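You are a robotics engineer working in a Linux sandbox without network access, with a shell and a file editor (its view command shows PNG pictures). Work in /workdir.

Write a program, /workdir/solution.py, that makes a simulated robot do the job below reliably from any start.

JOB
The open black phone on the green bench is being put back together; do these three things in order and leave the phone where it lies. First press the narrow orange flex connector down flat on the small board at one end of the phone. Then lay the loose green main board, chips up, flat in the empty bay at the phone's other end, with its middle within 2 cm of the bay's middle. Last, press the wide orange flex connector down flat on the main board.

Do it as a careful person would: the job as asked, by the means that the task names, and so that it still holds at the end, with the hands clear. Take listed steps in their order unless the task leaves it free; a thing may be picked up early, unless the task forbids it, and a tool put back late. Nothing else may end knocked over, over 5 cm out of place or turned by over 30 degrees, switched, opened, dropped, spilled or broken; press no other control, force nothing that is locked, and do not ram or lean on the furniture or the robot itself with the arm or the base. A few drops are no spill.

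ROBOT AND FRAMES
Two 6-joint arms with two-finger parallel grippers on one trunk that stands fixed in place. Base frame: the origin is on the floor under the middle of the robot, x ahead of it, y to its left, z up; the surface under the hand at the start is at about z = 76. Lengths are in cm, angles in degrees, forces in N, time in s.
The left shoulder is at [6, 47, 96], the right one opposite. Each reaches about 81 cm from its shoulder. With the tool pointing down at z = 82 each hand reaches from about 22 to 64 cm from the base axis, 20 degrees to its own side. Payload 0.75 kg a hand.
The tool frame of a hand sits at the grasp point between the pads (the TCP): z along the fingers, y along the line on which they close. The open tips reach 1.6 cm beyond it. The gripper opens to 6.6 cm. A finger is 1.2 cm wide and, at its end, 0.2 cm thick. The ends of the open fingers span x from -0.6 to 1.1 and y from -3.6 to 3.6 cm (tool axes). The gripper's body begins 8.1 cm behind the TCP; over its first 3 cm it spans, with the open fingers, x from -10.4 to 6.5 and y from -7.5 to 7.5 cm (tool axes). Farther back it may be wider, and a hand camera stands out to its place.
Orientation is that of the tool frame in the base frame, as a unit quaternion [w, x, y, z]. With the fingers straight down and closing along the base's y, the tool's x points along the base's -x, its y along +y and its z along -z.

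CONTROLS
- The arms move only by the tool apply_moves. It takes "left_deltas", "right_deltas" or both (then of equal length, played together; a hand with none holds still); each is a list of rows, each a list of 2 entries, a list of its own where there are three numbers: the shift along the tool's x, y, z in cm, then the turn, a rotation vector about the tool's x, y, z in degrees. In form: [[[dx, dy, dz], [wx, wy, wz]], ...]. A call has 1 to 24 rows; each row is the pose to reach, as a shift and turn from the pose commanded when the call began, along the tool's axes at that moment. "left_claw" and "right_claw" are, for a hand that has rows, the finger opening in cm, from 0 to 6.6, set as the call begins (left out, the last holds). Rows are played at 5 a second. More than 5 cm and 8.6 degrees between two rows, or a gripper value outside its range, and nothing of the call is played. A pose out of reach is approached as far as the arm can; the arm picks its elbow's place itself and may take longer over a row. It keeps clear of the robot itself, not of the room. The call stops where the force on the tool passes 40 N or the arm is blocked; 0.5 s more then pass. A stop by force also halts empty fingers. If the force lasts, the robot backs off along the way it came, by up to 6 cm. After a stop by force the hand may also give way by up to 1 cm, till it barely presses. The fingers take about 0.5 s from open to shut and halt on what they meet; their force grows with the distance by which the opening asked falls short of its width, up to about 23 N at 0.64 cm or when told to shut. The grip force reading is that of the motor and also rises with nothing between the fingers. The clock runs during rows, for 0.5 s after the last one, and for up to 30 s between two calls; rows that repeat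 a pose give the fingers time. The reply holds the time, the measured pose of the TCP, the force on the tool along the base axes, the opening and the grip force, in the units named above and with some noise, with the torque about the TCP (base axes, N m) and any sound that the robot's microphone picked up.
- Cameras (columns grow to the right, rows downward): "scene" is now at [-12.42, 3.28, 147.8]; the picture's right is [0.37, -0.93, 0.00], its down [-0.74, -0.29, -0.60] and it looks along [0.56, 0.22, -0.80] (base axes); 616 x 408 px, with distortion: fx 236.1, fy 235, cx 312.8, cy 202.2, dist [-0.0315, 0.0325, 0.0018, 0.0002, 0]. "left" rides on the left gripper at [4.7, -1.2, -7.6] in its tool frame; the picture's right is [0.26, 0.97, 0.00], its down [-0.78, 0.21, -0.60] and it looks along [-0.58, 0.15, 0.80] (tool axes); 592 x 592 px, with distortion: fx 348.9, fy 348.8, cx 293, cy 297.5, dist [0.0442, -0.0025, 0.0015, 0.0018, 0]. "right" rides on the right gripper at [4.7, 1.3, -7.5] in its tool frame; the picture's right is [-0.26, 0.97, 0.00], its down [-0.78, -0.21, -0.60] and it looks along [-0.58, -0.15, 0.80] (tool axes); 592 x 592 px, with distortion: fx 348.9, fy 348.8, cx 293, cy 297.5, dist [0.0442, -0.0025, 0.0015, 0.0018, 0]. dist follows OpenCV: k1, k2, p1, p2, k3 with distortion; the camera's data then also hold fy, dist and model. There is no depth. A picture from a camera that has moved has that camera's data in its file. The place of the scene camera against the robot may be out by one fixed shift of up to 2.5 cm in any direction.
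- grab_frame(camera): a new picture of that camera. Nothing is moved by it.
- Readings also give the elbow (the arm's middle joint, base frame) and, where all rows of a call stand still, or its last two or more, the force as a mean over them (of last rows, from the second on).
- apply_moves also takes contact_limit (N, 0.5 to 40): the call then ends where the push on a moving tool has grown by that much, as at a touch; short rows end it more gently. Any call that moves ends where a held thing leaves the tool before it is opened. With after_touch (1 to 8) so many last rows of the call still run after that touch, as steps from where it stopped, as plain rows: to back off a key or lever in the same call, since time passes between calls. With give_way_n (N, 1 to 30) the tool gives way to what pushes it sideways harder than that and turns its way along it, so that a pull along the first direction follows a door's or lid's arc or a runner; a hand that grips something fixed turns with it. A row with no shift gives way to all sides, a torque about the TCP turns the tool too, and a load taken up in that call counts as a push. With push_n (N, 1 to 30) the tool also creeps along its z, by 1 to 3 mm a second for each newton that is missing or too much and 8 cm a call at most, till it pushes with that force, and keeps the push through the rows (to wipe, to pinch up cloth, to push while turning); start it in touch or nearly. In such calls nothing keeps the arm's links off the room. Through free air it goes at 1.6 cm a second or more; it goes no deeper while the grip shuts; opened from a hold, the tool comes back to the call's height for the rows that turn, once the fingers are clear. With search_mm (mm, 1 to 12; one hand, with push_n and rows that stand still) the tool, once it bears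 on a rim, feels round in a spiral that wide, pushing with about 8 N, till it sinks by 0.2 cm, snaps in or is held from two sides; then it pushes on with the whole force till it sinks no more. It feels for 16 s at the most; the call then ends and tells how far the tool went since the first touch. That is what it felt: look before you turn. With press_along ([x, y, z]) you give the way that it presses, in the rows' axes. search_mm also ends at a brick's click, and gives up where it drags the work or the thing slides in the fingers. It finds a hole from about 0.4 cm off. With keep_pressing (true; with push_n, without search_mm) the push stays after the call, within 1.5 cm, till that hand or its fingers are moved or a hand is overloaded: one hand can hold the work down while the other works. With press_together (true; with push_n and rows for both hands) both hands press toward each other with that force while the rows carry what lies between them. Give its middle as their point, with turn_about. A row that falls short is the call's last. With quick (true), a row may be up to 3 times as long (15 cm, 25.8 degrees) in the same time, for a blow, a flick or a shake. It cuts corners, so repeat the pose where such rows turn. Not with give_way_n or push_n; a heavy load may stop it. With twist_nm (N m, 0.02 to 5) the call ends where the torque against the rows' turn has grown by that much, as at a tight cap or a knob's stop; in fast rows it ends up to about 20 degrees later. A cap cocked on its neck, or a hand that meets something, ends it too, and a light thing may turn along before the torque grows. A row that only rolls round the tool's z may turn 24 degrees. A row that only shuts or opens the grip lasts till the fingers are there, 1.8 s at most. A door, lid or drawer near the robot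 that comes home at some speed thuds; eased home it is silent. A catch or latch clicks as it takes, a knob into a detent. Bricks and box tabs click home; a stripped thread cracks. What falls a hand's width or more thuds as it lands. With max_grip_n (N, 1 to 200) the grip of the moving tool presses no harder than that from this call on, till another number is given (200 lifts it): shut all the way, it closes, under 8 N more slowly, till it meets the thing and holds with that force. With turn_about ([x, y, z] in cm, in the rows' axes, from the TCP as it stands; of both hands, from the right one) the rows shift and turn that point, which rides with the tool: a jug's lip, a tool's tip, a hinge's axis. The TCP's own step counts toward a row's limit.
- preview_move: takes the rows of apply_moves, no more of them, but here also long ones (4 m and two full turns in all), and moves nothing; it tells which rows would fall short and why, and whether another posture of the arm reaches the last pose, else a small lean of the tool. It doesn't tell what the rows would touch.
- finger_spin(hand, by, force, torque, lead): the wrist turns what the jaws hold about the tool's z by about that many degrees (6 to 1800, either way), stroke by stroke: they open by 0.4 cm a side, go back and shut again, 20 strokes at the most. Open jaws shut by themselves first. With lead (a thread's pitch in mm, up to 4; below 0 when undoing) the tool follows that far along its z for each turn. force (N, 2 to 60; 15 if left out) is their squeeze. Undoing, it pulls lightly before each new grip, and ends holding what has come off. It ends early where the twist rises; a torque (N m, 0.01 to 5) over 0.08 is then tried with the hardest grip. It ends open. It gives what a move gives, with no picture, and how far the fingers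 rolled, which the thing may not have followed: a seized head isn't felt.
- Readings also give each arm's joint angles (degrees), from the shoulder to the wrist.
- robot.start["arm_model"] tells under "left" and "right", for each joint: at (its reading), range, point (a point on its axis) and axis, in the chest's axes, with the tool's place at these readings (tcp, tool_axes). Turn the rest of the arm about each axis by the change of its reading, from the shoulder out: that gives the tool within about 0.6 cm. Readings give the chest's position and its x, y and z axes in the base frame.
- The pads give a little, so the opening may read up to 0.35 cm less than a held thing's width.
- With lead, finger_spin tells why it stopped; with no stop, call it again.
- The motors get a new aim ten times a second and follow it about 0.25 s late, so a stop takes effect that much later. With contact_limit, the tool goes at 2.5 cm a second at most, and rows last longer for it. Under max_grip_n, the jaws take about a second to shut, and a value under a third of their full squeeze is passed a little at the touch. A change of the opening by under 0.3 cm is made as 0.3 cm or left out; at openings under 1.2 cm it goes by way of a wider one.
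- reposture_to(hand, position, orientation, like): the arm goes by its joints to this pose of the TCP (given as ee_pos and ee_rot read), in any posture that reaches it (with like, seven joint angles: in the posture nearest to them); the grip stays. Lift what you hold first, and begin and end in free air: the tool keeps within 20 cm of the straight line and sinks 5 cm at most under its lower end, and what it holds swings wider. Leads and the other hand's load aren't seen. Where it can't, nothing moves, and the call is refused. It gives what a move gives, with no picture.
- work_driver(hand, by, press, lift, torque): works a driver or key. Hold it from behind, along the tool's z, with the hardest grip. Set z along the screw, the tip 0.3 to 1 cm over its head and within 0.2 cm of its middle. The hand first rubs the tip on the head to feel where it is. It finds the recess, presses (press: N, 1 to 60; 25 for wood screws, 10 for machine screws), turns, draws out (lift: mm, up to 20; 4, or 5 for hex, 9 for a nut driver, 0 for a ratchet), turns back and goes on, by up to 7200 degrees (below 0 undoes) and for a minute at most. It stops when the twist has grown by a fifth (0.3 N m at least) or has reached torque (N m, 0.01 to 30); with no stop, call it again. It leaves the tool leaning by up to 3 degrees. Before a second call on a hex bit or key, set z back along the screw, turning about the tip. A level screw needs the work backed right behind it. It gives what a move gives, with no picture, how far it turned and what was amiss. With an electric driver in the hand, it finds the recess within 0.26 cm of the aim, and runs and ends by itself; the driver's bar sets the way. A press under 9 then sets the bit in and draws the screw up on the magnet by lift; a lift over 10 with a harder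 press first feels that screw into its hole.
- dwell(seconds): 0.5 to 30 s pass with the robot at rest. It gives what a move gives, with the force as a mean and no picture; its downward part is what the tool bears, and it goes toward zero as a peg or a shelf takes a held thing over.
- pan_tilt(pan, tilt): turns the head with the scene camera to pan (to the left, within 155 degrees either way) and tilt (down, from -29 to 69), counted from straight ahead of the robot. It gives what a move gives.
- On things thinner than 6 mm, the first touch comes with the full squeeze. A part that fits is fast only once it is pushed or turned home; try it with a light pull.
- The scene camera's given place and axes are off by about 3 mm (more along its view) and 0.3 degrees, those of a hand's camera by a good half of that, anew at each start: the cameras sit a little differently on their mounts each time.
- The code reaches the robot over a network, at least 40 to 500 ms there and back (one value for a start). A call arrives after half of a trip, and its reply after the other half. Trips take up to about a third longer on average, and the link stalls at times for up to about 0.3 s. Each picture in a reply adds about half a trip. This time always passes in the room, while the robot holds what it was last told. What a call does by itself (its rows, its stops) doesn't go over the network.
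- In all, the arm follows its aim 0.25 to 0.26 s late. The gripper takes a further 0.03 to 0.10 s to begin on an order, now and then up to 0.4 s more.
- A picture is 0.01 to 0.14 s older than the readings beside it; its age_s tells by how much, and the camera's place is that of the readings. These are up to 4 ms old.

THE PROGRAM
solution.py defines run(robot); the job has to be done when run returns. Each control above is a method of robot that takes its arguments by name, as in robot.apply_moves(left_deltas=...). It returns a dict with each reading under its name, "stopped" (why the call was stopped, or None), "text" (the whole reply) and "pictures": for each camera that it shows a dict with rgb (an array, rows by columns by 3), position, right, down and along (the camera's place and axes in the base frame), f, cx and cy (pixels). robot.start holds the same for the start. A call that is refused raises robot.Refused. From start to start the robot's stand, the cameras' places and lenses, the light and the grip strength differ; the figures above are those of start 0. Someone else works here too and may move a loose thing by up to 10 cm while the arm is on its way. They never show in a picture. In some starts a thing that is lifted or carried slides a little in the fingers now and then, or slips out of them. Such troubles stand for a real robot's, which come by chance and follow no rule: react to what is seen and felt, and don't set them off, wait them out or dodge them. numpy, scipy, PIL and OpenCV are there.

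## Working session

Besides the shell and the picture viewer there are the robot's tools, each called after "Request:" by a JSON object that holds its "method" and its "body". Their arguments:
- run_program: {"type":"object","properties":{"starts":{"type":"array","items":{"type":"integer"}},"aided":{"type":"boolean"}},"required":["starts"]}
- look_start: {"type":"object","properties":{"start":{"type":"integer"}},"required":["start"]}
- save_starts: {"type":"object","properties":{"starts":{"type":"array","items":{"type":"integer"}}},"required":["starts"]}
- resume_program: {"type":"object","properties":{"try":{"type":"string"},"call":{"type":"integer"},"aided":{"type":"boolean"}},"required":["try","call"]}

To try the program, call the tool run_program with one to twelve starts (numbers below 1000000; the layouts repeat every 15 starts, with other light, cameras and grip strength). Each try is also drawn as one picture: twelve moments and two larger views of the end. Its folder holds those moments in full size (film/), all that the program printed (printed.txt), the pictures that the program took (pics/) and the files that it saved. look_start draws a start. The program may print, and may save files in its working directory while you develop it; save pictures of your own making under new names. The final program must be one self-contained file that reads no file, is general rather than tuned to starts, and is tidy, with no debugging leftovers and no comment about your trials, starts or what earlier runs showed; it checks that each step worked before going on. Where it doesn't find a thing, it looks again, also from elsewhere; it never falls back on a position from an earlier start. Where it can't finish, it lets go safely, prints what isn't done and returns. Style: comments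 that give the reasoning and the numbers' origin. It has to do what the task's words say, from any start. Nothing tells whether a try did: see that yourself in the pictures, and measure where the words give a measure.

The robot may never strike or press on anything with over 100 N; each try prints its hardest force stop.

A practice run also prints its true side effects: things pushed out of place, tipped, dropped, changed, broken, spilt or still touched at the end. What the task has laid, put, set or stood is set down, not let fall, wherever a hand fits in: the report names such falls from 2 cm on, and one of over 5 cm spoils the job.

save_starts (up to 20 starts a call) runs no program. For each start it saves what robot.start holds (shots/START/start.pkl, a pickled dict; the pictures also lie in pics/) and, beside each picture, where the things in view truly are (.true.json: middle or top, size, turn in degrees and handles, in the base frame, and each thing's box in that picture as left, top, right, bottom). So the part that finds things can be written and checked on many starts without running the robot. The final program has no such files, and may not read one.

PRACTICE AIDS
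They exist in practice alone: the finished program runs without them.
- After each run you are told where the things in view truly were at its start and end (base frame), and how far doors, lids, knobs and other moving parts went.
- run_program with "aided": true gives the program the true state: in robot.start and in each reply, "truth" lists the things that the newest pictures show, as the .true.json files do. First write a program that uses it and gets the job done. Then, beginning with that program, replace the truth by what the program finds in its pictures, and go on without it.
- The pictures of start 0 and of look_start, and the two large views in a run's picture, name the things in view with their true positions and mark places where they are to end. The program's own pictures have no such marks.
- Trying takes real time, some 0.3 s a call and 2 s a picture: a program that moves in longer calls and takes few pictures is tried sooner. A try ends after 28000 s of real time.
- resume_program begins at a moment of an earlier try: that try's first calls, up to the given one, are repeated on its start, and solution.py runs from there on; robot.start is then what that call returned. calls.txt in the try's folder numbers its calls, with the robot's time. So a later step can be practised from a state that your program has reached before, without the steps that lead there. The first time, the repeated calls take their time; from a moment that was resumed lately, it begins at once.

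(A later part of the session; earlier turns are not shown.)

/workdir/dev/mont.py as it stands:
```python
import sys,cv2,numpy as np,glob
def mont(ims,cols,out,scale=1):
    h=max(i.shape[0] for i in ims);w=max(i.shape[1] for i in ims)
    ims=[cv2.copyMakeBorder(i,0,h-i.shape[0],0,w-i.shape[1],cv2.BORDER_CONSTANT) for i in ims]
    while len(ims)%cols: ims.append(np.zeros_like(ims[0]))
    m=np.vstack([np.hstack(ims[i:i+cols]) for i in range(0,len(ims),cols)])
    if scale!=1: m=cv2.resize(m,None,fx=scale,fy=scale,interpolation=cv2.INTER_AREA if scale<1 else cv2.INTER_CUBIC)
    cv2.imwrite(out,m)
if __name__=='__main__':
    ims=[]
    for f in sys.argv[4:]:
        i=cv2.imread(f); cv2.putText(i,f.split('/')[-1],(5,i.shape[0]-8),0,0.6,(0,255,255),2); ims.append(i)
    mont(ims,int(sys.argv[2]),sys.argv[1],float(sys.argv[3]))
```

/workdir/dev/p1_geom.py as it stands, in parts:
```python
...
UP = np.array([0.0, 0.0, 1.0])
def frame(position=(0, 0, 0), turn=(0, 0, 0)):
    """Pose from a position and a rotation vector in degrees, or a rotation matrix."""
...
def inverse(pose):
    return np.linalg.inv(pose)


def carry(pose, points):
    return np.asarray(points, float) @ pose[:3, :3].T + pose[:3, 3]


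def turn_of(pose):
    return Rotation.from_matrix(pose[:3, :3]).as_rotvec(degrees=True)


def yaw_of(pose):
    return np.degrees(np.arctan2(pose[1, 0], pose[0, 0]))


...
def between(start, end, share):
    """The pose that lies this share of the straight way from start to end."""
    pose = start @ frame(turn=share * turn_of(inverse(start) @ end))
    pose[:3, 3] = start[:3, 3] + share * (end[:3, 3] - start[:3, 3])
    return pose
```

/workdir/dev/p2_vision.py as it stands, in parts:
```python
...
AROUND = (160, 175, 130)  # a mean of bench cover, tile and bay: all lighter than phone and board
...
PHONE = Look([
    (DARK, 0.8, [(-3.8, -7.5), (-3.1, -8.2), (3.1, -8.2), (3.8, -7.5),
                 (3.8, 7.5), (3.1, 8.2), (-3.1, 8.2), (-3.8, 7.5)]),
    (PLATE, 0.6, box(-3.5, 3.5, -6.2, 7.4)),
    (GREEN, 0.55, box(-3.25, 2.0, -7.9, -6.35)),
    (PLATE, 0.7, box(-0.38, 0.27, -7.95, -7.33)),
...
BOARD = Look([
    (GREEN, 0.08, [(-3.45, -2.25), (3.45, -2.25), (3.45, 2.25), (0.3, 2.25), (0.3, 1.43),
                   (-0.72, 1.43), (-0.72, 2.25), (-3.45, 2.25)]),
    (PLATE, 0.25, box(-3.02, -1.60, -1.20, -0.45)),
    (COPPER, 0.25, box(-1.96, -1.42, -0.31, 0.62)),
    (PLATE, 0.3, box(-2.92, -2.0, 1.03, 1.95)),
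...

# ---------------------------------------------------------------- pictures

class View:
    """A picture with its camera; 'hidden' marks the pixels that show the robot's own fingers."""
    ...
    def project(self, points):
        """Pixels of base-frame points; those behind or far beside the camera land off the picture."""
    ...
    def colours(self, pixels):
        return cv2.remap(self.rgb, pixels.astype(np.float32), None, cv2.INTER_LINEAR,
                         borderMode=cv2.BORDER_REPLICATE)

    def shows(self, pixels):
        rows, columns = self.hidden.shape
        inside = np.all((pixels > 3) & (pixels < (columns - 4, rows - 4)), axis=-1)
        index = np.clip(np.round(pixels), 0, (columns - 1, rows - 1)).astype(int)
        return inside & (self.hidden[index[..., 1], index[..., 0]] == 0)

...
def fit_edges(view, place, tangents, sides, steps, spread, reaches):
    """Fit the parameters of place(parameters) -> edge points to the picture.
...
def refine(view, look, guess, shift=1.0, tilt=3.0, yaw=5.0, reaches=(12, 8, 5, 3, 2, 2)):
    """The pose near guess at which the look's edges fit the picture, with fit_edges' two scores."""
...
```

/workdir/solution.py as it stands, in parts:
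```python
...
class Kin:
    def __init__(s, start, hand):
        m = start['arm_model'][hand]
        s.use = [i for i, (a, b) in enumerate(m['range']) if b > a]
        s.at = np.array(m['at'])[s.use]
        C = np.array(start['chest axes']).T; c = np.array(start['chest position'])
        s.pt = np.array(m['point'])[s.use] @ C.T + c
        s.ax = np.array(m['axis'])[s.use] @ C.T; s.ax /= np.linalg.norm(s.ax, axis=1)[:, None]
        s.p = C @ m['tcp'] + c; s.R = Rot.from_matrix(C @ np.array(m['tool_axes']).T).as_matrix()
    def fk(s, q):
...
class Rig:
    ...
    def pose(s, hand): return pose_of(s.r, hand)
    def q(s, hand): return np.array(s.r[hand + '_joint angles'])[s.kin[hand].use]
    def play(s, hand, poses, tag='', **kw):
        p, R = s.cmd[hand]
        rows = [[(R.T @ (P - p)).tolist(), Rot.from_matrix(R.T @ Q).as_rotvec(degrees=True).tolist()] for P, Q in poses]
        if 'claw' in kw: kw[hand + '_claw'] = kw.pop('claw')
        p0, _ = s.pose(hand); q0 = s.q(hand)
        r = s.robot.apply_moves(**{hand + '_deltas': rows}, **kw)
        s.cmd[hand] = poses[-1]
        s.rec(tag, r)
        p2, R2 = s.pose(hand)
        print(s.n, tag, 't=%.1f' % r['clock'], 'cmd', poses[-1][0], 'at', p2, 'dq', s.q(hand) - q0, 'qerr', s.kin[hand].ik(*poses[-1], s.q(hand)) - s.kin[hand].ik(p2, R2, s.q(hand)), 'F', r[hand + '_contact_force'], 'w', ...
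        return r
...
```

```bash
cd /workdir; cat > dev/p3_arm.py <<'E'
# ---------------------------------------------------------------- arm and hand

TIP = frame((0.31, 0, 1.6), np.diag([-1.0, 1.0, -1.0]))
OPEN = 6.6

FINGER_EDGES = [((-0.47, 0, 0), (0.47, 0, 0), (0, 1, 0)),
                ((0.47, 0, 0), (1.39, 0.25, 2.6), (0, 1, 0)),
                ((-0.47, 0.35, 0), (-1.01, 1.42, 2.6), (1, 0, 0))]


class Chain:
    """An arm's joints, from the robot's own arm model."""

    def __init__(self, start, side):
        model = start["arm_model"][side]
        chest = frame(start["chest position"], np.array(start["chest axes"]).T)
        self.moving = [i for i, (low, high) in enumerate(model["range"]) if high > low]
        self.zero = np.array(model["at"])[self.moving]
        self.points = carry(chest, model["point"])[self.moving]
        self.axes = np.array(model["axis"])[self.moving] @ chest[:3, :3].T
        self.tip = chest @ frame(model["tcp"], np.array(model["tool_axes"]).T) @ TIP

    def forward(self, angles):
        """The tip's pose, and how it shifts (cm) and turns (degrees) for a degree of each joint."""
        pose, axes, points = np.eye(4), [], []
        for axis, point, angle in zip(self.axes, self.points, angles - self.zero):
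            axes.append(pose[:3, :3] @ axis)
            points.append(carry(pose, point))
            pose = pose @ frame(point, axis * angle) @ frame(-point)
        pose = pose @ self.tip
        return pose, np.vstack([np.radians(np.cross(axes, pose[:3, 3] - points).T), np.transpose(axes)])

    def solve(self, goal, angles):
        angles = np.array(angles, float)
        for _ in range(20):
            pose, jacobian = self.forward(angles)
            miss = np.append(goal[:3, 3] - pose[:3, 3], turn_of(goal @ inverse(pose)))
            if np.abs(miss).max() < 2e-3:
                break
            step = np.linalg.solve(jacobian.T @ jacobian + 1e-5 * np.eye(6), jacobian.T @ miss)
            angles += step / max(1, np.abs(step).max() / 15)
        return angles


class Hand:
    def __init__(self, robot, side):
        self.robot, self.side = robot, side
        self.chain = Chain(robot.start, side)
        self.read(robot.start)
        self.sent = self.tip
        self.lead = np.array([[-0.2, -1.2, -0.2, -0.2, -0.3, -0.3], [0.2, 0.3, 0.8, 0.2, 0.2, 0.3]])
        self.mount = inverse(self.tip) @ View(robot.start["pictures"][side]).pose
        self.mount_error = np.zeros(3)

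    def read(self, reply):
        w, x, y, z = reply[self.side + "_ee_rot"]
        self.tip = frame(reply[self.side + "_ee_pos"], Rotation.from_quat([x, y, z, w]).as_matrix()) @ TIP
        self.angles = self.chain.solve(self.tip, np.array(reply[self.side + "_joint angles"])[self.chain.moving])
        self.opening = reply[self.side + "_grip_width"]
        self.force = np.array(reply[self.side + "_contact_force"])

    def send(self, poses, opening=None, **options):
        back = inverse(self.sent @ inverse(TIP))
        rows = [back @ pose @ inverse(TIP) for pose in poses]
        options[self.side + "_deltas"] = [[row[:3, 3].tolist(), turn_of(row).tolist()] for row in rows]
        if opening is not None:
            options[self.side + "_claw"] = float(opening)
        reply = self.robot.apply_moves(**options)
        self.read(reply)
        self.sent = self.tip if reply["stopped"] else poses[-1]
        return reply

    def move(self, *goals, step=2.5, opening=None):
        path, last = [self.angles], self.tip
        for goal in goals:
            length = np.linalg.norm(goal[:3, 3] - last[:3, 3])
            count = int(max(length / step, np.linalg.norm(turn_of(goal @ inverse(last))) / (2 * step))) + 1
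            for share in np.arange(1, count + 1) / count:
                path.append(self.chain.solve(between(last, goal, share), path[-1]))
            last = goal
        lead = np.clip(self.chain.solve(self.sent, self.angles) - self.angles, -4, 4)
        poses, still, run = [], path[0], np.zeros(6)
        for before, after in zip(path, path[1:]):
            travel = after - still
            moves = np.abs(travel) > 0.05
            new = np.where(moves, np.where(travel > 0, self.lead[1], self.lead[0]), lead)
            run = np.where(moves & (travel * run < 0), 0, run) + moves * travel
            if np.abs(new - lead).max() > 0.5:
                poses.append(self.chain.forward(before + new)[0])
            lead, still = new, np.where(moves, after, still)
            poses.append(self.chain.forward(after + lead)[0])
        poses.append(poses[-1])
        for first in range(0, len(poses), 24):
            reply = self.send(poses[first:first + 24], opening)
            if reply["stopped"]:
                return False
        found = self.chain.solve(self.sent, self.angles) - self.angles
        for joint in np.flatnonzero(np.abs(run) > 0.7):
            way = int(run[joint] > 0)
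            self.lead[way, joint] += 0.6 * (found[joint] - self.lead[way, joint])
        return True

    def view(self, picture=None):
        view = View(picture or self.robot.grab_frame(camera=self.side)["pictures"][self.side])
        view.tip = view.pose @ inverse(self.mount)
        view.pose[:3, 3] -= view.tip[:3, :3] @ self.mount_error
        for sign in (-1, 1):
            outline = np.array([(-0.6, -0.1, -0.1), (0.6, -0.1, -0.1), (2.6, -0.1, 5), (2.6, 5, 5), (-1.7, 2.6, 5),
                                (-1.7, -0.1, 5), (-0.6, 0.45, -0.1)])
            pixels = view.project(carry(view.tip, (outline + (0, self.opening / 2, 0)) * (1, sign, 1)))
            cv2.fillConvexPoly(view.hidden, cv2.convexHull(pixels.astype(np.int32)), 1)
        return view

    def calibrate(self, picture=None):
        view = View(picture or self.robot.grab_frame(camera=self.side)["pictures"][self.side])
        view.pose = self.mount
        shares = (np.arange(14)[:, None] + 1) / 15
        points, tangents, sides = [], [], []
        for mirror in (np.array([1, -1, 1]), np.array([1, 1, 1])):
            for start, end, inward in map(np.array, FINGER_EDGES):
                points.extend((start + shares * (end - start) + (0, self.opening / 2, 0)) * mirror)
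                tangents.extend([(end - start) * mirror] * len(shares))
                sides.extend([inward * mirror] * len(shares))
        points, tangents, sides = map(np.array, (points, tangents, sides))
        darker = np.full(points.shape, -3 ** -0.5)
        rgb, view.rgb = view.rgb, np.minimum(view.rgb.max(axis=2, keepdims=True), 90).repeat(3, axis=2)
        rough, _, _ = fit_edges(view, lambda shift: points + shift, tangents, sides, darker, [0.3] * 3,
                                (20, 16, 12, 12, 8, 8))
        view.rgb = rgb
        fine, share, _ = fit_edges(view, lambda shift: points + rough + shift, tangents, sides, darker, [0.3] * 3,
                                   (5, 4, 3, 2, 2))
        self.mount_error = rough + fine
        return share


E
cat > dev/rec.py <<'E'
import pickle, time
np.set_printoptions(precision=2, suppress=True, linewidth=200)
class Recorder:
    def __init__(s, robot):
        s.robot = robot; s.start = robot.start; s.Refused = robot.Refused; s.log = [('start', {}, robot.start)]; s.n = 0; s.last = robot.start
    def __getattr__(s, name):
        def call(**kw):
            r = getattr(s.robot, name)(**kw); s.n += 1; s.last = r
            s.log.append((name, kw, r))
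            if r.get('stopped'): print('  [%d] STOPPED' % s.n, r['stopped'])
            for l in r['text'].split('\n'):
                if 'sound' in l or 'hear' in l or 'micro' in l: print('  [%d]' % s.n, l)
            return r
        return call
    def dump(s): pickle.dump(s.log, open('log.pkl', 'wb'))
    def truth(s):
        out = []
        for t in s.last.get('truth', []):
            n = t['name']
            if 'flex' in n: out.append('%s %.0f' % (n[:6], t['now']))
            elif n in ('main board', 'open black phone', 'ceramic soldering tile'): out.append('%s %s y%.0f t%.0f' % (n.split()[-1], t['centre'], t['yaw'], t['tilt']))
        return '; '.join(out)
def thing(r, name):
    for t in r['truth']:
        if t['name'] == name: return t
def show(T): return '%s %s' % (T[:3, 3], turn_of(T))
E
cat > dev/t3.py <<'E'
exec(''.join(open('dev/'+f).read() for f in('p1_geom.py','p2_vision.py','p3_arm.py','rec.py')))
class R: pass
for s in range(15):
    R.start=pickle.load(open(f'shots/{s}/start.pkl','rb'))
    for h in('left','right'):
        H=Hand(R,h);sh=H.calibrate(R.start['pictures'][h]);print(s,h,H.mount_error,'%.2f %.2f'%(sh,fit_edges.last['bias']),end=' | ')
    print()
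v=H.view(R.start['pictures'][h]);im=v.rgb[...,::-1].astype(np.uint8).copy();im[v.hidden>0,2]=150;cv2.imwrite('v/a.png',im)
E
python3 dev/t3.py
cat > dev/e3.py <<'E'
def servo(rb, hand, look, obj, goal, tol=0.1, tries=4, step=2.5):
    for i in range(tries):
        hand.move(obj @ goal, step=step)
        v = hand.view(); obj, s, n = refine(v, look, obj)
        err = inverse(obj @ goal) @ v.tip
        print(' ', rb.n, 'err', show(err), 'fit %.2f %d' % (s, n), 'obj', show(obj), 'F', hand.force)
        if np.abs(err[:3, 3]).max() < tol: break
    return obj
def push(hand, depth, rows=3):
    pose, J = hand.chain.forward(hand.angles)
    q = hand.chain.solve(hand.sent, hand.angles)
    dq = -J[2] / (J[2] @ J[2]) * depth
    hand.send([hand.chain.forward(q + dq * k / rows)[0] for k in range(1, rows + 1)] + [hand.chain.forward(q + dq)[0]] * 2)
def run(robot):
    rb = Recorder(robot)
    X = thing(robot.start, 'open black phone')['centre'][0]
    try:
        L, R = Hand(rb, 'left'), Hand(rb, 'right')
        for h in (L, R): print(h.calibrate(robot.start['pictures'][h.side]), h.mount_error)
        phone = frame((X, -2, 76))
        R.move(phone @ frame((0, -3, 10)))
        v = R.view(); phone, s, n = refine(v, PHONE, phone, reaches=(30, 20, 12, 8, 5, 3, 2, 2)); print(show(phone), s, n)
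        R.move(phone @ frame((1, -6.75, 6)), opening=0)
        phone = servo(rb, R, PHONE, phone, frame((1, -6.75, 3)), 0.2)
        phone = servo(rb, R, PHONE, phone, frame((1, -6.75, 1.5)), 0.08)
        print(R.lead)
        phone = servo(rb, R, PHONE, phone, frame((1, -6.75, 1.1)), 1, step=0.3)
        for k in range(10):
            if k < 2: R.send([frame((0, 0, -0.25)) @ R.sent] * 3)
            else: push(R, 0.3 if k < 6 else 0.6)
            v = R.view(); phone, s, n = refine(v, PHONE, phone)
            print(rb.n, 'tip', show(inverse(phone) @ v.tip), 'fit %.2f' % s, 'read', R.tip[:3, 3], 'F', R.force, rb.truth())
        phone = servo(rb, R, PHONE, phone, frame((1, -6.75, 3)), 5)
        print(rb.truth())
        R.move(phone @ frame((1, -6.75, 5)), opening=OPEN); R.view()
        print(rb.truth())
    finally:
        rb.dump()
E
cat dev/p1_geom.py dev/p2_vision.py dev/p3_arm.py dev/rec.py dev/e3.py > solution.py
```

```text
0 left [-0.1  -0.09 -0.04] 1.00 -0.17 | 0 right [-0.16  0.06  0.07] 0.76 0.27 | 
1 left [ 0.12  0.07 -0.22] 0.99 0.03 | 1 right [-0.06  0.14 -0.09] 0.98 -0.15 | 
2 left [ 0.14  0.12 -0.11] 0.88 0.10 | 2 right [ 0.15 -0.01 -0.09] 0.96 -0.08 | 
3 left [ 0.21  0.16 -0.33] 0.99 0.13 | 3 right [ 0.45 -0.09 -0.44] 0.99 -0.15 | 
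4 left [ 0.17  0.16 -0.49] 0.99 -0.12 | 4 right [-0.17  0.17  0.15] 0.89 -0.19 | 
5 left [ 0.1  -0.01 -0.03] 0.96 -0.23 | 5 right [ 0.21 -0.13 -0.02] 0.96 -0.06 | 
6 left [-0.02 -0.17 -0.13] 0.96 -0.02 | 6 right [-0.2  -0.01  0.15] 0.79 -0.15 | 
7 left [ 0.22 -0.1   0.  ] 0.99 -0.06 | 7 right [-0.09  0.09  0.12] 0.93 -0.13 | 
8 left [-0.09 -0.03  0.31] 0.95 -0.19 | 8 right [-0.07  0.07  0.17] 1.00 0.04 | 
9 left [-0.11 -0.01 -0.22] 0.98 -0.13 | 9 right [-0.11  0.12  0.03] 0.93 -0.27 | 
10 left [-0.17  0.09 -0.13] 0.96 -0.17 | 10 right [0.11 0.2  0.18] 1.00 0.12 | 
11 left [ 0.37  0.14 -0.34] 0.99 0.07 | 11 right [ 0.04 -0.34 -0.16] 0.99 -0.14 | 
12 left [-0.11 -0.17  0.03] 0.96 -0.16 | 12 right [-0.14  0.14 -0.11] 0.96 -0.17 | 
13 left [-0.16 -0.04  0.04] 1.00 -0.04 | 13 right [ 0.12 -0.07 -0.17] 0.96 -0.16 | 
14 left [0.   0.21 0.12] 0.98 0.07 | 14 right [-0.23  0.03  0.27] 0.99 -0.12 | 
```

Request:
{"method": "run_program", "body": {"starts": [0], "aided": true}}

```text
start 0: the program ran to its end; ended at 39 s after 41 calls; force stops 0; side effects: none; picture: runs/004_start0/film.png
truly, at the start (base frame, cm): narrow flex connector middle [34.0, -8.5, 76.8], turned to 22.0 degrees (shut 0.0, open 100.0); main board middle [32.0, 14.0, 77.4], turned -90.0 degrees; main board bay top [33.0, 3.6, 76.3], turned -89.0 degrees; wide flex connector middle [33.1, 1.7, 76.9], turned to 24.0 degrees (shut 0.0, open 100.0); charging board middle [32.4, -9.1, 76.5], turned -90.0 degrees; open black phone middle [33.0, -2.0, 76.4], turned -90.0 degrees; warmer dial middle [50.5, -9.5, 79.8], turned to 0.0 degrees (shut 0.0, open 270.0); warmer switch middle [51.1, -14.8, 79.8], turned to -11.0 degrees (shut -11.0, open 11.0); ceramic soldering tile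 middle [32.0, 14.0, 76.6], turned -90.0 degrees; alcohol dabber pot middle [43.5, 22.5, 78.6], turned -90.0 degrees; flux jar lid middle [45.0, -27.0, 78.8], turned -90.0 degrees; screen warmer middle [58.0, -7.0, 80.5], turned -90.0 degrees; flux jar middle [45.0, -27.0, 77.5], turned -90.0 degrees; flux swab middle [34.1, -31.0, 76.3], turned -4.0 degrees; test button middle [54.2, 12.1, 78.0], slid to -0.0 (shut 0.0, open 0.2); opening pick middle [43.9, 30.1, 76.1], turned 10.0 degrees
truly, at the end (base frame, cm): narrow flex connector middle [33.9, -8.7, 76.6], turned to 1.4 degrees (shut 0.0, open 100.0); main board middle [32.0, 14.0, 77.4], turned -90.0 degrees; main board bay top [33.0, 3.5, 76.3], turned -89.0 degrees; wide flex connector middle [33.0, 1.5, 76.9], turned to 23.9 degrees (shut 0.0, open 100.0); charging board middle [32.3, -9.3, 76.5], turned -90.0 degrees; open black phone middle [32.9, -2.1, 76.4], turned -90.0 degrees; warmer dial middle [50.5, -9.5, 79.8], turned to 0.0 degrees (shut 0.0, open 270.0); warmer switch middle [51.1, -14.8, 79.8], turned to -11.0 degrees (shut -11.0, open 11.0); bench drawer middle [41.3, -4.2, 65.9], slid to 0.0 (shut 0.0, open 32.0); flux jar lid middle [45.0, -27.0, 78.8], turned -90.0 degrees; flux jar middle [45.0, -27.0, 77.5], turned -90.0 degrees; flux swab middle [34.1, -31.0, 76.3], turned -4.0 degrees; screen warmer middle [58.0, -7.0, 80.5], turned -90.0 degrees; ceramic soldering tile middle [32.0, 14.0, 76.6], turned -90.0 degrees; alcohol dabber pot middle [43.5, 22.5, 78.6], turned -90.0 degrees; test button middle [54.2, 12.1, 78.0], slid to -0.0 (shut 0.0, open 0.2)
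truly, parts that move: narrow flex connector turns from 0 (shut) to 100 (open) degrees: 22 at the start, -0 to 22 on the way, 1.4 at the end; wide flex connector turns from 0 (shut) to 100 (open) degrees: 24 at the start, 23.9 to 24 on the way, 23.9 at the end; warmer dial turns from 0 (shut) to 270 (open) degrees: 0 at the start, 0 to 0 on the way, 0 at the end; warmer switch turns from -11 (shut) to 11 (open) degrees: -11 at the start, -11 to -11 on the way, -11 at the end; test button slides from 0 (shut) to 2 (open) mm: -0 at the start, -0 to -0 on the way, -0 at the end; bench drawer slides from 0 (shut) to 320 (open) mm: 0 at the start, 0 to 0 on the way, 0 at the end
2 77.11] F [ 5.9  8.  -3.3] narrow 22; board [32.0, 14.0, 77.4] y-90 t0; wide f 24; phone [33.0, -2.0, 76.4] y-90 t0; tile [32.0, 14.0, 76.6] y-90 t0
21 tip [ 0.99 -6.67  1.14] [0.29 0.03 0.22] fit 0.89 read [33.94 -8.7  77.12] F [ 2.4  5.1 -2.3] narrow 22; board [32.0, 14.0, 77.4] y-90 t0; wide f 24; phone [33.0, -2.0, 76.4] y-90 t0; tile [32.0, 14.0, 76.6] y-90 t0
23 tip [ 0.98 -6.69  0.93] [ 0.57 -0.12  0.21] fit 0.90 read [33.92 -8.73 76.91] F [ 7.8 11.  -1.3] narrow 14; board [32.0, 14.0, 77.4] y-90 t0; wide f 24; phone [33.0, -2.0, 76.4] y-90 t0; tile [32.0, 14.0, 76.6] y-90 t0
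25 tip [ 0.91 -6.68  0.91] [0.69 0.15 0.26] fit 0.87 read [33.87 -8.73 76.91] F [ 1.3  1.9 -0.9] narrow 13; board [32.0, 14.0, 77.4] y-90 t0; wide f 24; phone [33.0, -2.0, 76.4] y-90 t0; tile [32.0, 14.0, 76.6] y-90 t0
27 tip [ 0.84 -6.75  0.87] [0.61 0.36 0.24] fit 0.88 read [33.8  -8.79 76.88] F [1.1 2.1 0.5] narrow 10; board [32.0, 14.0, 77.4] y-90 t0; wide f 24; phone [33.0, -2.0, 76.4] y-90 t0; tile [32.0, 14.0, 76.6] y-90 t0
29 tip [ 0.82 -6.87  0.82] [0.32 0.34 0.21] fit 0.88 read [33.78 -8.92 76.79] F [3.9 5.6 2.3] narrow 5; board [32.0, 14.0, 77.4] y-90 t0; wide f 24; phone [33.0, -2.0, 76.4] y-90 t0; tile [32.0, 14.0, 76.6] y-90 t0
  [30] heard: thud
31 tip [ 0.78 -6.92  0.73] [0.3  0.34 0.28] fit 0.88 read [33.75 -8.99 76.69] F [ 8.7  9.1 10.3] narrow 0; board [32.0, 14.0, 77.4] y-90 t0; wide f 24; phone [33.0, -2.0, 76.4] y-90 t0; tile [32.0, 14.0, 76.6] y-90 t0
33 tip [ 0.78 -6.92  0.73] [0.25 0.3  0.27] fit 0.89 read [33.74 -9.   76.69] F [ 2.3  2.6 12.1] narrow 0; board [32.0, 14.0, 77.4] y-90 t0; wide f 24; phone [33.0, -2.0, 76.4] y-90 t0; tile [32.0, 14.0, 76.6] y-90 t0
35 tip [ 0.78 -6.92  0.72] [0.2  0.3  0.28] fit 0.88 read [33.73 -9.03 76.67] F [ 8.6 10.4 16.2] narrow 0; board [32.0, 14.0, 77.4] y-90 t0; wide f 24; phone [33.0, -2.0, 76.4] y-90 t0; tile [32.0, 14.0, 76.6] y-90 t0
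37 tip [ 0.78 -6.92  0.72] [0.22 0.33 0.29] fit 0.89 read [33.7  -9.05 76.67] F [ 6.8  9.4 20. ] narrow -0; board [32.0, 14.0, 77.4] y-90 t0; wide f 24; phone [32.9, -2.1, 76.4] y-90 t0; tile [32.0, 14.0, 76.6] y-90 t0
  39 err [ 0.02 -0.13 -0.3 ] [-0.19  0.29 -0.22] fit 0.91 155 obj [32.98 -2.05 76.21] [ 1.7   1.56 -2.23] F [-2.1 -2.  -7.9]
narrow 1; board [32.0, 14.0, 77.4] y-90 t0; wide f 24; phone [32.9, -2.1, 76.4] y-90 t0; tile [32.0, 14.0, 76.6] y-90 t0
narrow 1; board [32.0, 14.0, 77.4] y-90 t0; wide f 24; phone [32.9, -2.1, 76.4] y-90 t0; tile [32.0, 14.0, 76.6] y-90 t0
```

```bash
cd /workdir; head -14 runs/004_start0/printed.txt | cut -c1-170; P=runs/004_start0/pics; ls $P | grep png | tr '\n' ' '; python3 dev/mont.py v/a.png 3 0.8 $(ls $P/*right.png | sed -n '7p;16p;$p')
```

```text
1.0 [-0.1  -0.09 -0.04]
0.7619047619047619 [-0.16  0.06  0.07]
[32.41 -1.72 76.01] [ 1.83  2.27 -1.26] 0.916083916083916 262
  5 err [-0.1   0.36  0.26] [-1.06  0.38  0.21] fit 0.19 37 obj [32.47 -1.85 76.15] [ 3.06  1.96 -1.5 ] F [3.5 3.3 6.1]
  7 err [-0.04 -0.02 -0.17] [ 0.37 -0.34 -0.23] fit 0.18 32 obj [32.48 -1.87 76.17] [ 2.7   2.38 -1.41] F [12.2 16.  -5. ]
  9 err [-0.04 -0.07 -0.15] [0.17 1.09 0.53] fit 0.17 24 obj [32.63 -1.94 76.25] [ 2.46  1.4  -2.26] F [-10.7 -12.6   3.6]
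  11 err [ 0.04  0.05 -0.29] [0.33 1.21 1.03] fit 0.17 23 obj [32.72 -2.07 76.37] [ 1.91  0.28 -3.27] F [11.8 13.6 -6.2]
  13 err [ 0.06 -0.18 -0.73] [6.04 0.81 3.37] fit 0.30 43 obj [33.01 -2.05 76.28] [-4.26 -0.1  -6.61] F [12.5 14.8 -6.9]
  15 err [-0.57 -0.07  0.84] [-6.04 -2.13 -4.76] fit 0.88 127 obj [32.94 -2.01 76.12] [ 1.69  1.74 -1.93] F [ -9.7 -15.6   2.7]
[[-0.24 -1.4  -0.37 -0.05 -0.2  -0.34]
 [ 0.13  0.65  0.3   0.38  0.25  0.27]]
  17 err [-0.19 -0.    0.02] [-0.2   0.38  0.2 ] fit 0.87 116 obj [33.14 -1.97 76.23] [ 1.86  1.59 -2.05] F [ 8.9 13.4 -4.8]
19 tip [ 0.88 -6.68  1.13] [0.09 0.17 0.21] fit 0.90 read [33.85 -8.72 77.11] F [ 5.9  8.  -3.3] narrow 22; board [32.0, 14.0, 77.4] y-90 t0; wide f 24; phone [33.0, -2.0
21 tip [ 0.99 -6.67  1.14] [0.29 0.03 0.22] fit 0.89 read [33.94 -8.7  77.12] F [ 2.4  5.1 -2.3] narrow 22; board [32.0, 14.0, 77.4] y-90 t0; wide f 24; phone [33.0, -2.0
000_left.png 000_right.png 000_scene.png 002_right.png 006_right.png 008_right.png 010_right.png 012_right.png 015_right.png 017_right.png 020_right.png 022_right.png 024_right.png 026_right.png 029_right.png 031_right.png 034_right.png 036_right.png 038_right.png 041_right.png 043_right.png 045_right.png 047_right.png 
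```

View /workdir/v/a.png

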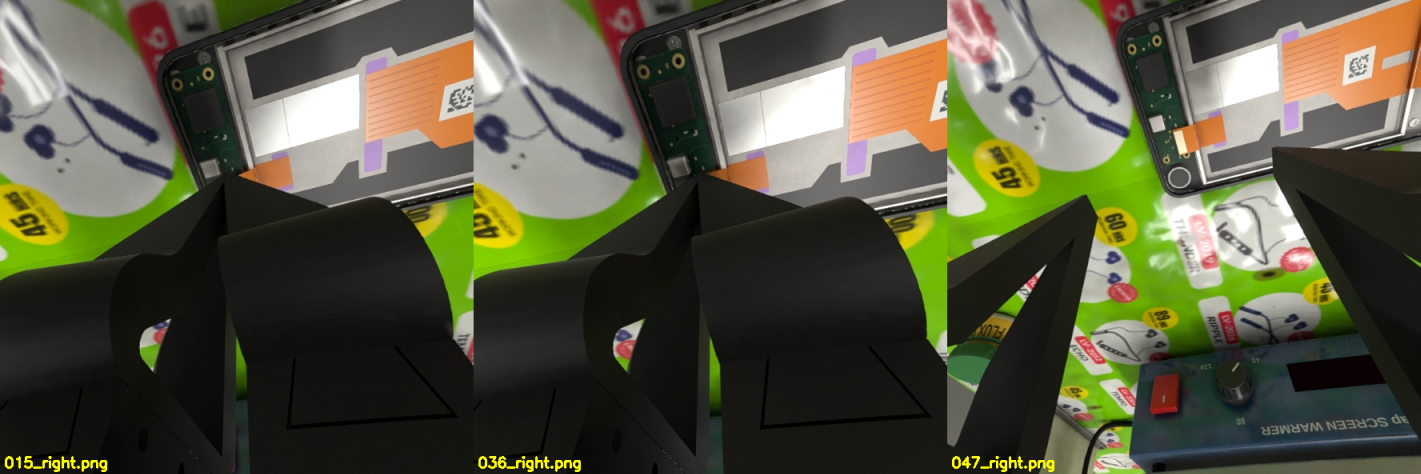

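```bash
cd /workdir; cat >> dev/p2_vision.py <<'E'
def candidates(view, look, level, middle, radius, yaws, count):
    """Likely poses of a thing lying at this level near middle: its painting matched to a top view."""
    scale = 24 / look.half.max()  # pixels a cm: the thing is then about 48 pixels long
    side = 2 * int(scale * (np.linalg.norm(look.half) + 0.4)) + 1
    reach = int(radius * scale) + side // 2
    steps = (np.arange(3 * (2 * reach + 1)) - 3 * reach - 1) / (3 * scale)
    x, y = np.meshgrid(middle[0] + steps, middle[1] + steps)
    pixels = view.project(np.dstack([x, y, np.full_like(x, level + look.height)]))
    top = np.where(view.shows(pixels)[..., None], view.colours(pixels), np.float32(AROUND))
    top = cv2.GaussianBlur(cv2.resize(top, (2 * reach + 1,) * 2, interpolation=cv2.INTER_AREA), (0, 0), 0.7)
    painting = cv2.GaussianBlur(look.painting, (0, 0), 0.8 * look.scale / scale)
    grid = np.dstack(np.meshgrid(*[(np.arange(side) - side // 2) / scale] * 2))
    scores = []
    for yaw in yaws:
        own = grid @ frame(turn=(0, 0, yaw))[:2, :2]
        template = cv2.remap(painting, np.float32(own * look.scale + len(painting) / 2), None, cv2.INTER_LINEAR,
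                             borderMode=cv2.BORDER_REPLICATE)
        mask = np.all(np.abs(own) < look.half + 0.3, axis=2).astype(np.uint8)
        scores.append(cv2.matchTemplate(top, template, cv2.TM_CCOEFF_NORMED, mask=mask))
    scores = np.nan_to_num(np.array(scores), posinf=0, neginf=0)
    scores[scores > 1] = 0  # blank parts of the top view divide by nearly nothing
    rows, columns = np.indices(scores.shape[1:])
    for _ in range(count):
        turn, row, column = np.unravel_index(scores.argmax(), scores.shape)
        offset = (np.array([column, row]) - reach + side // 2) / scale
        yield frame((*(middle[:2] + offset), level), (0, 0, yaws[turn]))
        alike = np.abs((yaws - yaws[turn] + 180) % 360 - 180) < 25
        scores[alike[:, None, None] & (np.hypot(rows - row, columns - column) < 1.5 * scale)] = -1


def is_good(share, count):
    return share > 0.55 and count > 60


def find(view, look, level, middle, radius, yaws=None, tilt=3.0):
    """The pose of a thing lying about level near middle, or None."""
    if yaws is None:
        yaws = np.arange(0, 360, 7.5)
    fits = []
    for guess in candidates(view, look, level, middle, radius, yaws, 6):
        pose, share, count = refine(view, look, guess, tilt=tilt, reaches=(10, 8, 6, 5, 4, 3, 2, 2))
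        if is_good(share, count):
            fits.append((share, pose))
            if share > 0.75:
                break
    return max(fits, key=lambda fit: fit[0])[1] if fits else None


def track(view, look, guess, tilt=1.0):
    """The pose of a thing that was last seen at guess, or None."""
    pose, share, count = refine(view, look, guess, tilt=tilt)
    if share > 0.7 and is_good(share, count):
        return pose
    return find(view, look, guess[2, 3], guess[:2, 3], 2.5, yaw_of(guess) + np.arange(-15, 16, 5), tilt)


E
python3 - <<'E'
s=open('/workdir/dev/p3_arm.py').read()
s=s.replace("""        self.read(robot.start)
        self.sent = self.tip
""","""        self.skew = np.eye(4)
        self.read(robot.start)
        self.sent = self.reading
""")
s=s.replace("self.mount = inverse(self.tip) @","self.mount = inverse(self.reading) @")
s=s.replace("""        self.tip = frame(reply[self.side + "_ee_pos"], Rotation.from_quat([x, y, z, w]).as_matrix()) @ TIP
        self.angles = self.chain.solve(self.tip,""","""        self.reading = frame(reply[self.side + "_ee_pos"], Rotation.from_quat([x, y, z, w]).as_matrix()) @ TIP
        self.angles = self.chain.solve(self.reading,""")
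s=s.replace("""    def read(self, reply):""","""    @property
    def tip(self):
        return self.reading @ self.skew

    def read(self, reply):""")
s=s.replace("self.sent = self.tip if reply","self.sent = self.reading if reply")
s=s.replace("between(last, goal, share), path[-1])","between(last, goal, share) @ inverse(self.skew), path[-1])")
s=s.replace("""        view.tip = view.pose @ inverse(self.mount)
        view.pose[:3, 3] -= view.tip[:3, :3] @ self.mount_error
""","""        view.tip = view.pose @ inverse(self.mount) @ self.skew
        view.pose = view.tip @ frame(-self.mount_error) @ self.mount
""")
s=s.replace("""    def calibrate(self""","""    def level(self, view, flat):
        \"\"\"Take a thing that lies flat as a spirit level; returns its pose in the corrected frame.\"\"\"
        eye = view.pose[:3, 3]
        righting = frame(eye, np.degrees(np.cross(flat[:3, 2], UP))) @ frame(-eye)
        self.skew = self.skew @ inverse(view.tip) @ righting @ view.tip
        view.tip, view.pose = righting @ view.tip, righting @ view.pose
        return righting @ flat

    def calibrate(self""")
open('/workdir/dev/p3_arm.py','w').write(s)
E
cat > dev/ex.py <<'E'
def see(hand, look, obj):
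    v = hand.view(); o = track(v, look, obj)
    if o is None: print('   LOST'); return v, obj
    return v, hand.level(v, o)
def servo(rb, hand, look, obj, goal, tol=0.1, tries=4, step=2.5, opening=None):
    for i in range(tries):
        hand.move(obj @ goal, step=step, opening=opening)
        v, obj = see(hand, look, obj); L = fit_edges.last
        err = inverse(obj @ goal) @ v.tip
        print(' ', rb.n, 'err', show(err), 'fit %d/%d' % (L['good'].sum(), L['seen'].sum()), 'obj', obj[:3, 3], '%.1f' % yaw_of(obj), 'Fz', hand.force[2])
        if np.abs(err[:3, 3]).max() < tol: break
    return obj
def push(hand, depth, rows=3, opening=None):
    pose, J = hand.chain.forward(hand.angles)
    q = hand.chain.solve(hand.sent, hand.angles)
    dq = -J[2] / (J[2] @ J[2]) * depth
    hand.send([hand.chain.forward(q + dq * k / rows)[0] for k in range(1, rows + 1)] + [hand.chain.forward(q + dq)[0]] * 2, opening)
E
cat > dev/e4.py <<'E'
def run(robot):
    rb = Recorder(robot)
    X = thing(robot.start, 'open black phone')['centre'][0]
    try:
        L, R = Hand(rb, 'left'), Hand(rb, 'right')
        for h in (L, R): print(h.calibrate(robot.start['pictures'][h.side]), h.mount_error)
        R.move(frame((X, -25, 95)))
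        L.move(frame((X, 8, 92), (0, 20, 0)))
        v = L.view(); t = time.process_time()
        phone = find(v, PHONE, 76, np.array([X, 0]), 20); print(show(phone), time.process_time() - t)
        phone = L.level(v, phone); print(show(phone), show(L.skew))
        board = find(v, BOARD, 77.2, np.array([X, 10]), 20); print(show(board), time.process_time() - t)
        G = -2.2
        board = servo(rb, L, BOARD, board, frame((G, 0, 4)), 0.3, opening=5.6)
        board = servo(rb, L, BOARD, board, frame((G, 0, 1.0)), 0.1)
        board = servo(rb, L, BOARD, board, frame((G, 0, 0.3)), 1, step=0.4)
        for k in range(4):
            if k < 2: L.send([frame((0, 0, -0.25)) @ L.sent] * 3)
            else: push(L, 0.3)
            v, board = see(L, BOARD, board)
            print(rb.n, 'tip', show(inverse(board) @ v.tip), 'read', L.tip[:3, 3], 'F', L.force, rb.truth())
        L.send([L.sent] * 5, 0)
        v, board = see(L, BOARD, board)
        print(rb.n, 'tip', show(inverse(board) @ v.tip), 'w', L.opening, rb.last['left_gripper_force'], rb.truth())
        held = inverse(v.tip) @ board
        for dz in (0.5, 1.5):
            L.move(frame((0, 0, dz)) @ L.tip, step=0.5)
            v = L.view(); b, s, n = refine(v, BOARD, v.tip @ held); held = inverse(v.tip) @ b
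            print(rb.n, 'held', show(held), s, n, 'w', L.opening, rb.truth())
        L.move(phone @ frame((0, 6.6, 2.5)) @ inverse(held))
        v, phone = see(L, PHONE, phone)
        b, s, n = refine(v, BOARD, v.tip @ held); held = inverse(v.tip) @ b
        print(rb.n, 'held', show(held), s, n, 'w', L.opening, rb.truth())
    finally:
        rb.dump()
E
mk() { cat dev/p1_geom.py dev/p2_vision.py dev/p3_arm.py dev/rec.py dev/ex.py dev/$1 > solution.py; }; mk e4.py; echo 'cd /workdir; cat dev/p1_geom.py dev/p2_vision.py dev/p3_arm.py dev/rec.py dev/ex.py dev/$1 > solution.py; python3 -m py_compile solution.py' > dev/mk.sh; chmod +x dev/mk.sh
```

```text
(no output)
```

Request:
{"method": "run_program", "body": {"starts": [0], "aided": true}}

```text
start 0: the program crashed; ended at 5 s after 3 calls; force stops 0; side effects: none; picture: runs/005_start0/film.png
truly, at the start (base frame, cm): narrow flex connector middle [34.0, -8.5, 76.8], turned to 22.0 degrees (shut 0.0, open 100.0); main board middle [32.0, 14.0, 77.4], turned -90.0 degrees; main board bay top [33.0, 3.6, 76.3], turned -89.0 degrees; wide flex connector middle [33.1, 1.7, 76.9], turned to 24.0 degrees (shut 0.0, open 100.0); charging board middle [32.4, -9.1, 76.5], turned -90.0 degrees; open black phone middle [33.0, -2.0, 76.4], turned -90.0 degrees; warmer dial middle [50.5, -9.5, 79.8], turned to 0.0 degrees (shut 0.0, open 270.0); warmer switch middle [51.1, -14.8, 79.8], turned to -11.0 degrees (shut -11.0, open 11.0); ceramic soldering tile middle [32.0, 14.0, 76.6], turned -90.0 degrees; alcohol dabber pot middle [43.5, 22.5, 78.6], turned -90.0 degrees; flux jar lid middle [45.0, -27.0, 78.8], turned -90.0 degrees; screen warmer middle [58.0, -7.0, 80.5], turned -90.0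 degrees; flux jar middle [45.0, -27.0, 77.5], turned -90.0 degrees; flux swab middle [34.1, -31.0, 76.3], turned -4.0 degrees; test button middle [54.2, 12.1, 78.0], slid to -0.0 (shut 0.0, open 0.2); opening pick middle [43.9, 30.1, 76.1], turned 10.0 degrees
truly, at the end (base frame, cm): narrow flex connector middle [34.0, -8.5, 76.8], turned to 22.0 degrees (shut 0.0, open 100.0); main board middle [32.0, 14.0, 77.4], turned -90.0 degrees; main board bay top [33.0, 3.6, 76.3], turned -89.0 degrees; wide flex connector middle [33.1, 1.7, 76.9], turned to 24.0 degrees (shut 0.0, open 100.0); ceramic soldering tile middle [32.0, 14.0, 76.6], turned -90.0 degrees; open black phone middle [33.0, -2.0, 76.4], turned -90.0 degrees; flux jar lid middle [45.0, -27.0, 78.8], turned -90.0 degrees; flux swab middle [34.1, -31.0, 76.3], turned -4.0 degrees; flux jar middle [45.0, -27.0, 77.5], turned -90.0 degrees; alcohol dabber pot middle [43.5, 22.5, 78.6], turned -90.0 degrees; charging board middle [32.4, -9.1, 76.5], turned -90.0 degrees; test button middle [54.2, 12.1, 78.0], slid to -0.0 (shut 0.0, open 0.2); warmer switch middle [51.1, -14.8, 79.8], turned to -11.0 degrees (shut -11.0, open 11.0); warmer dial middle [50.5, -9.5, 79.8], turned to 0.0 degrees (shut 0.0, open 270.0); opening pick middle [43.9, 30.1, 76.1], turned 10.0 degrees; cell tester middle [58.0, 15.5, 77.2], turned -90.0 degrees
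truly, parts that move: narrow flex connector turns from 0 (shut) to 100 (open) degrees: 22 at the start, 22 to 22 on the way, 22 at the end; wide flex connector turns from 0 (shut) to 100 (open) degrees: 24 at the start, 24 to 24 on the way, 24 at the end; warmer dial turns from 0 (shut) to 270 (open) degrees: 0 at the start, 0 to 0 on the way, 0 at the end; warmer switch turns from -11 (shut) to 11 (open) degrees: -11 at the start, -11 to -11 on the way, -11 at the end; test button slides from 0 (shut) to 2 (open) mm: -0 at the start, -0 to -0 on the way, -0 at the end
1.0 [-0.1  -0.09 -0.04]
0.7619047619047619 [-0.16  0.06  0.07]
Traceback (most recent call last):
  File "solution.py", line 490, in run
    phone = find(v, PHONE, 76, np.array([X, 0]), 20); print(show(phone), time.process_time() - t)
                                                            ~~~~^^^^^^^
  File "solution.py", line 463, in show
    def show(T): return '%s %s' % (T[:3, 3], turn_of(T))
                                   ~^^^^^^^
TypeError: 'NoneType' object is not subscriptable
```

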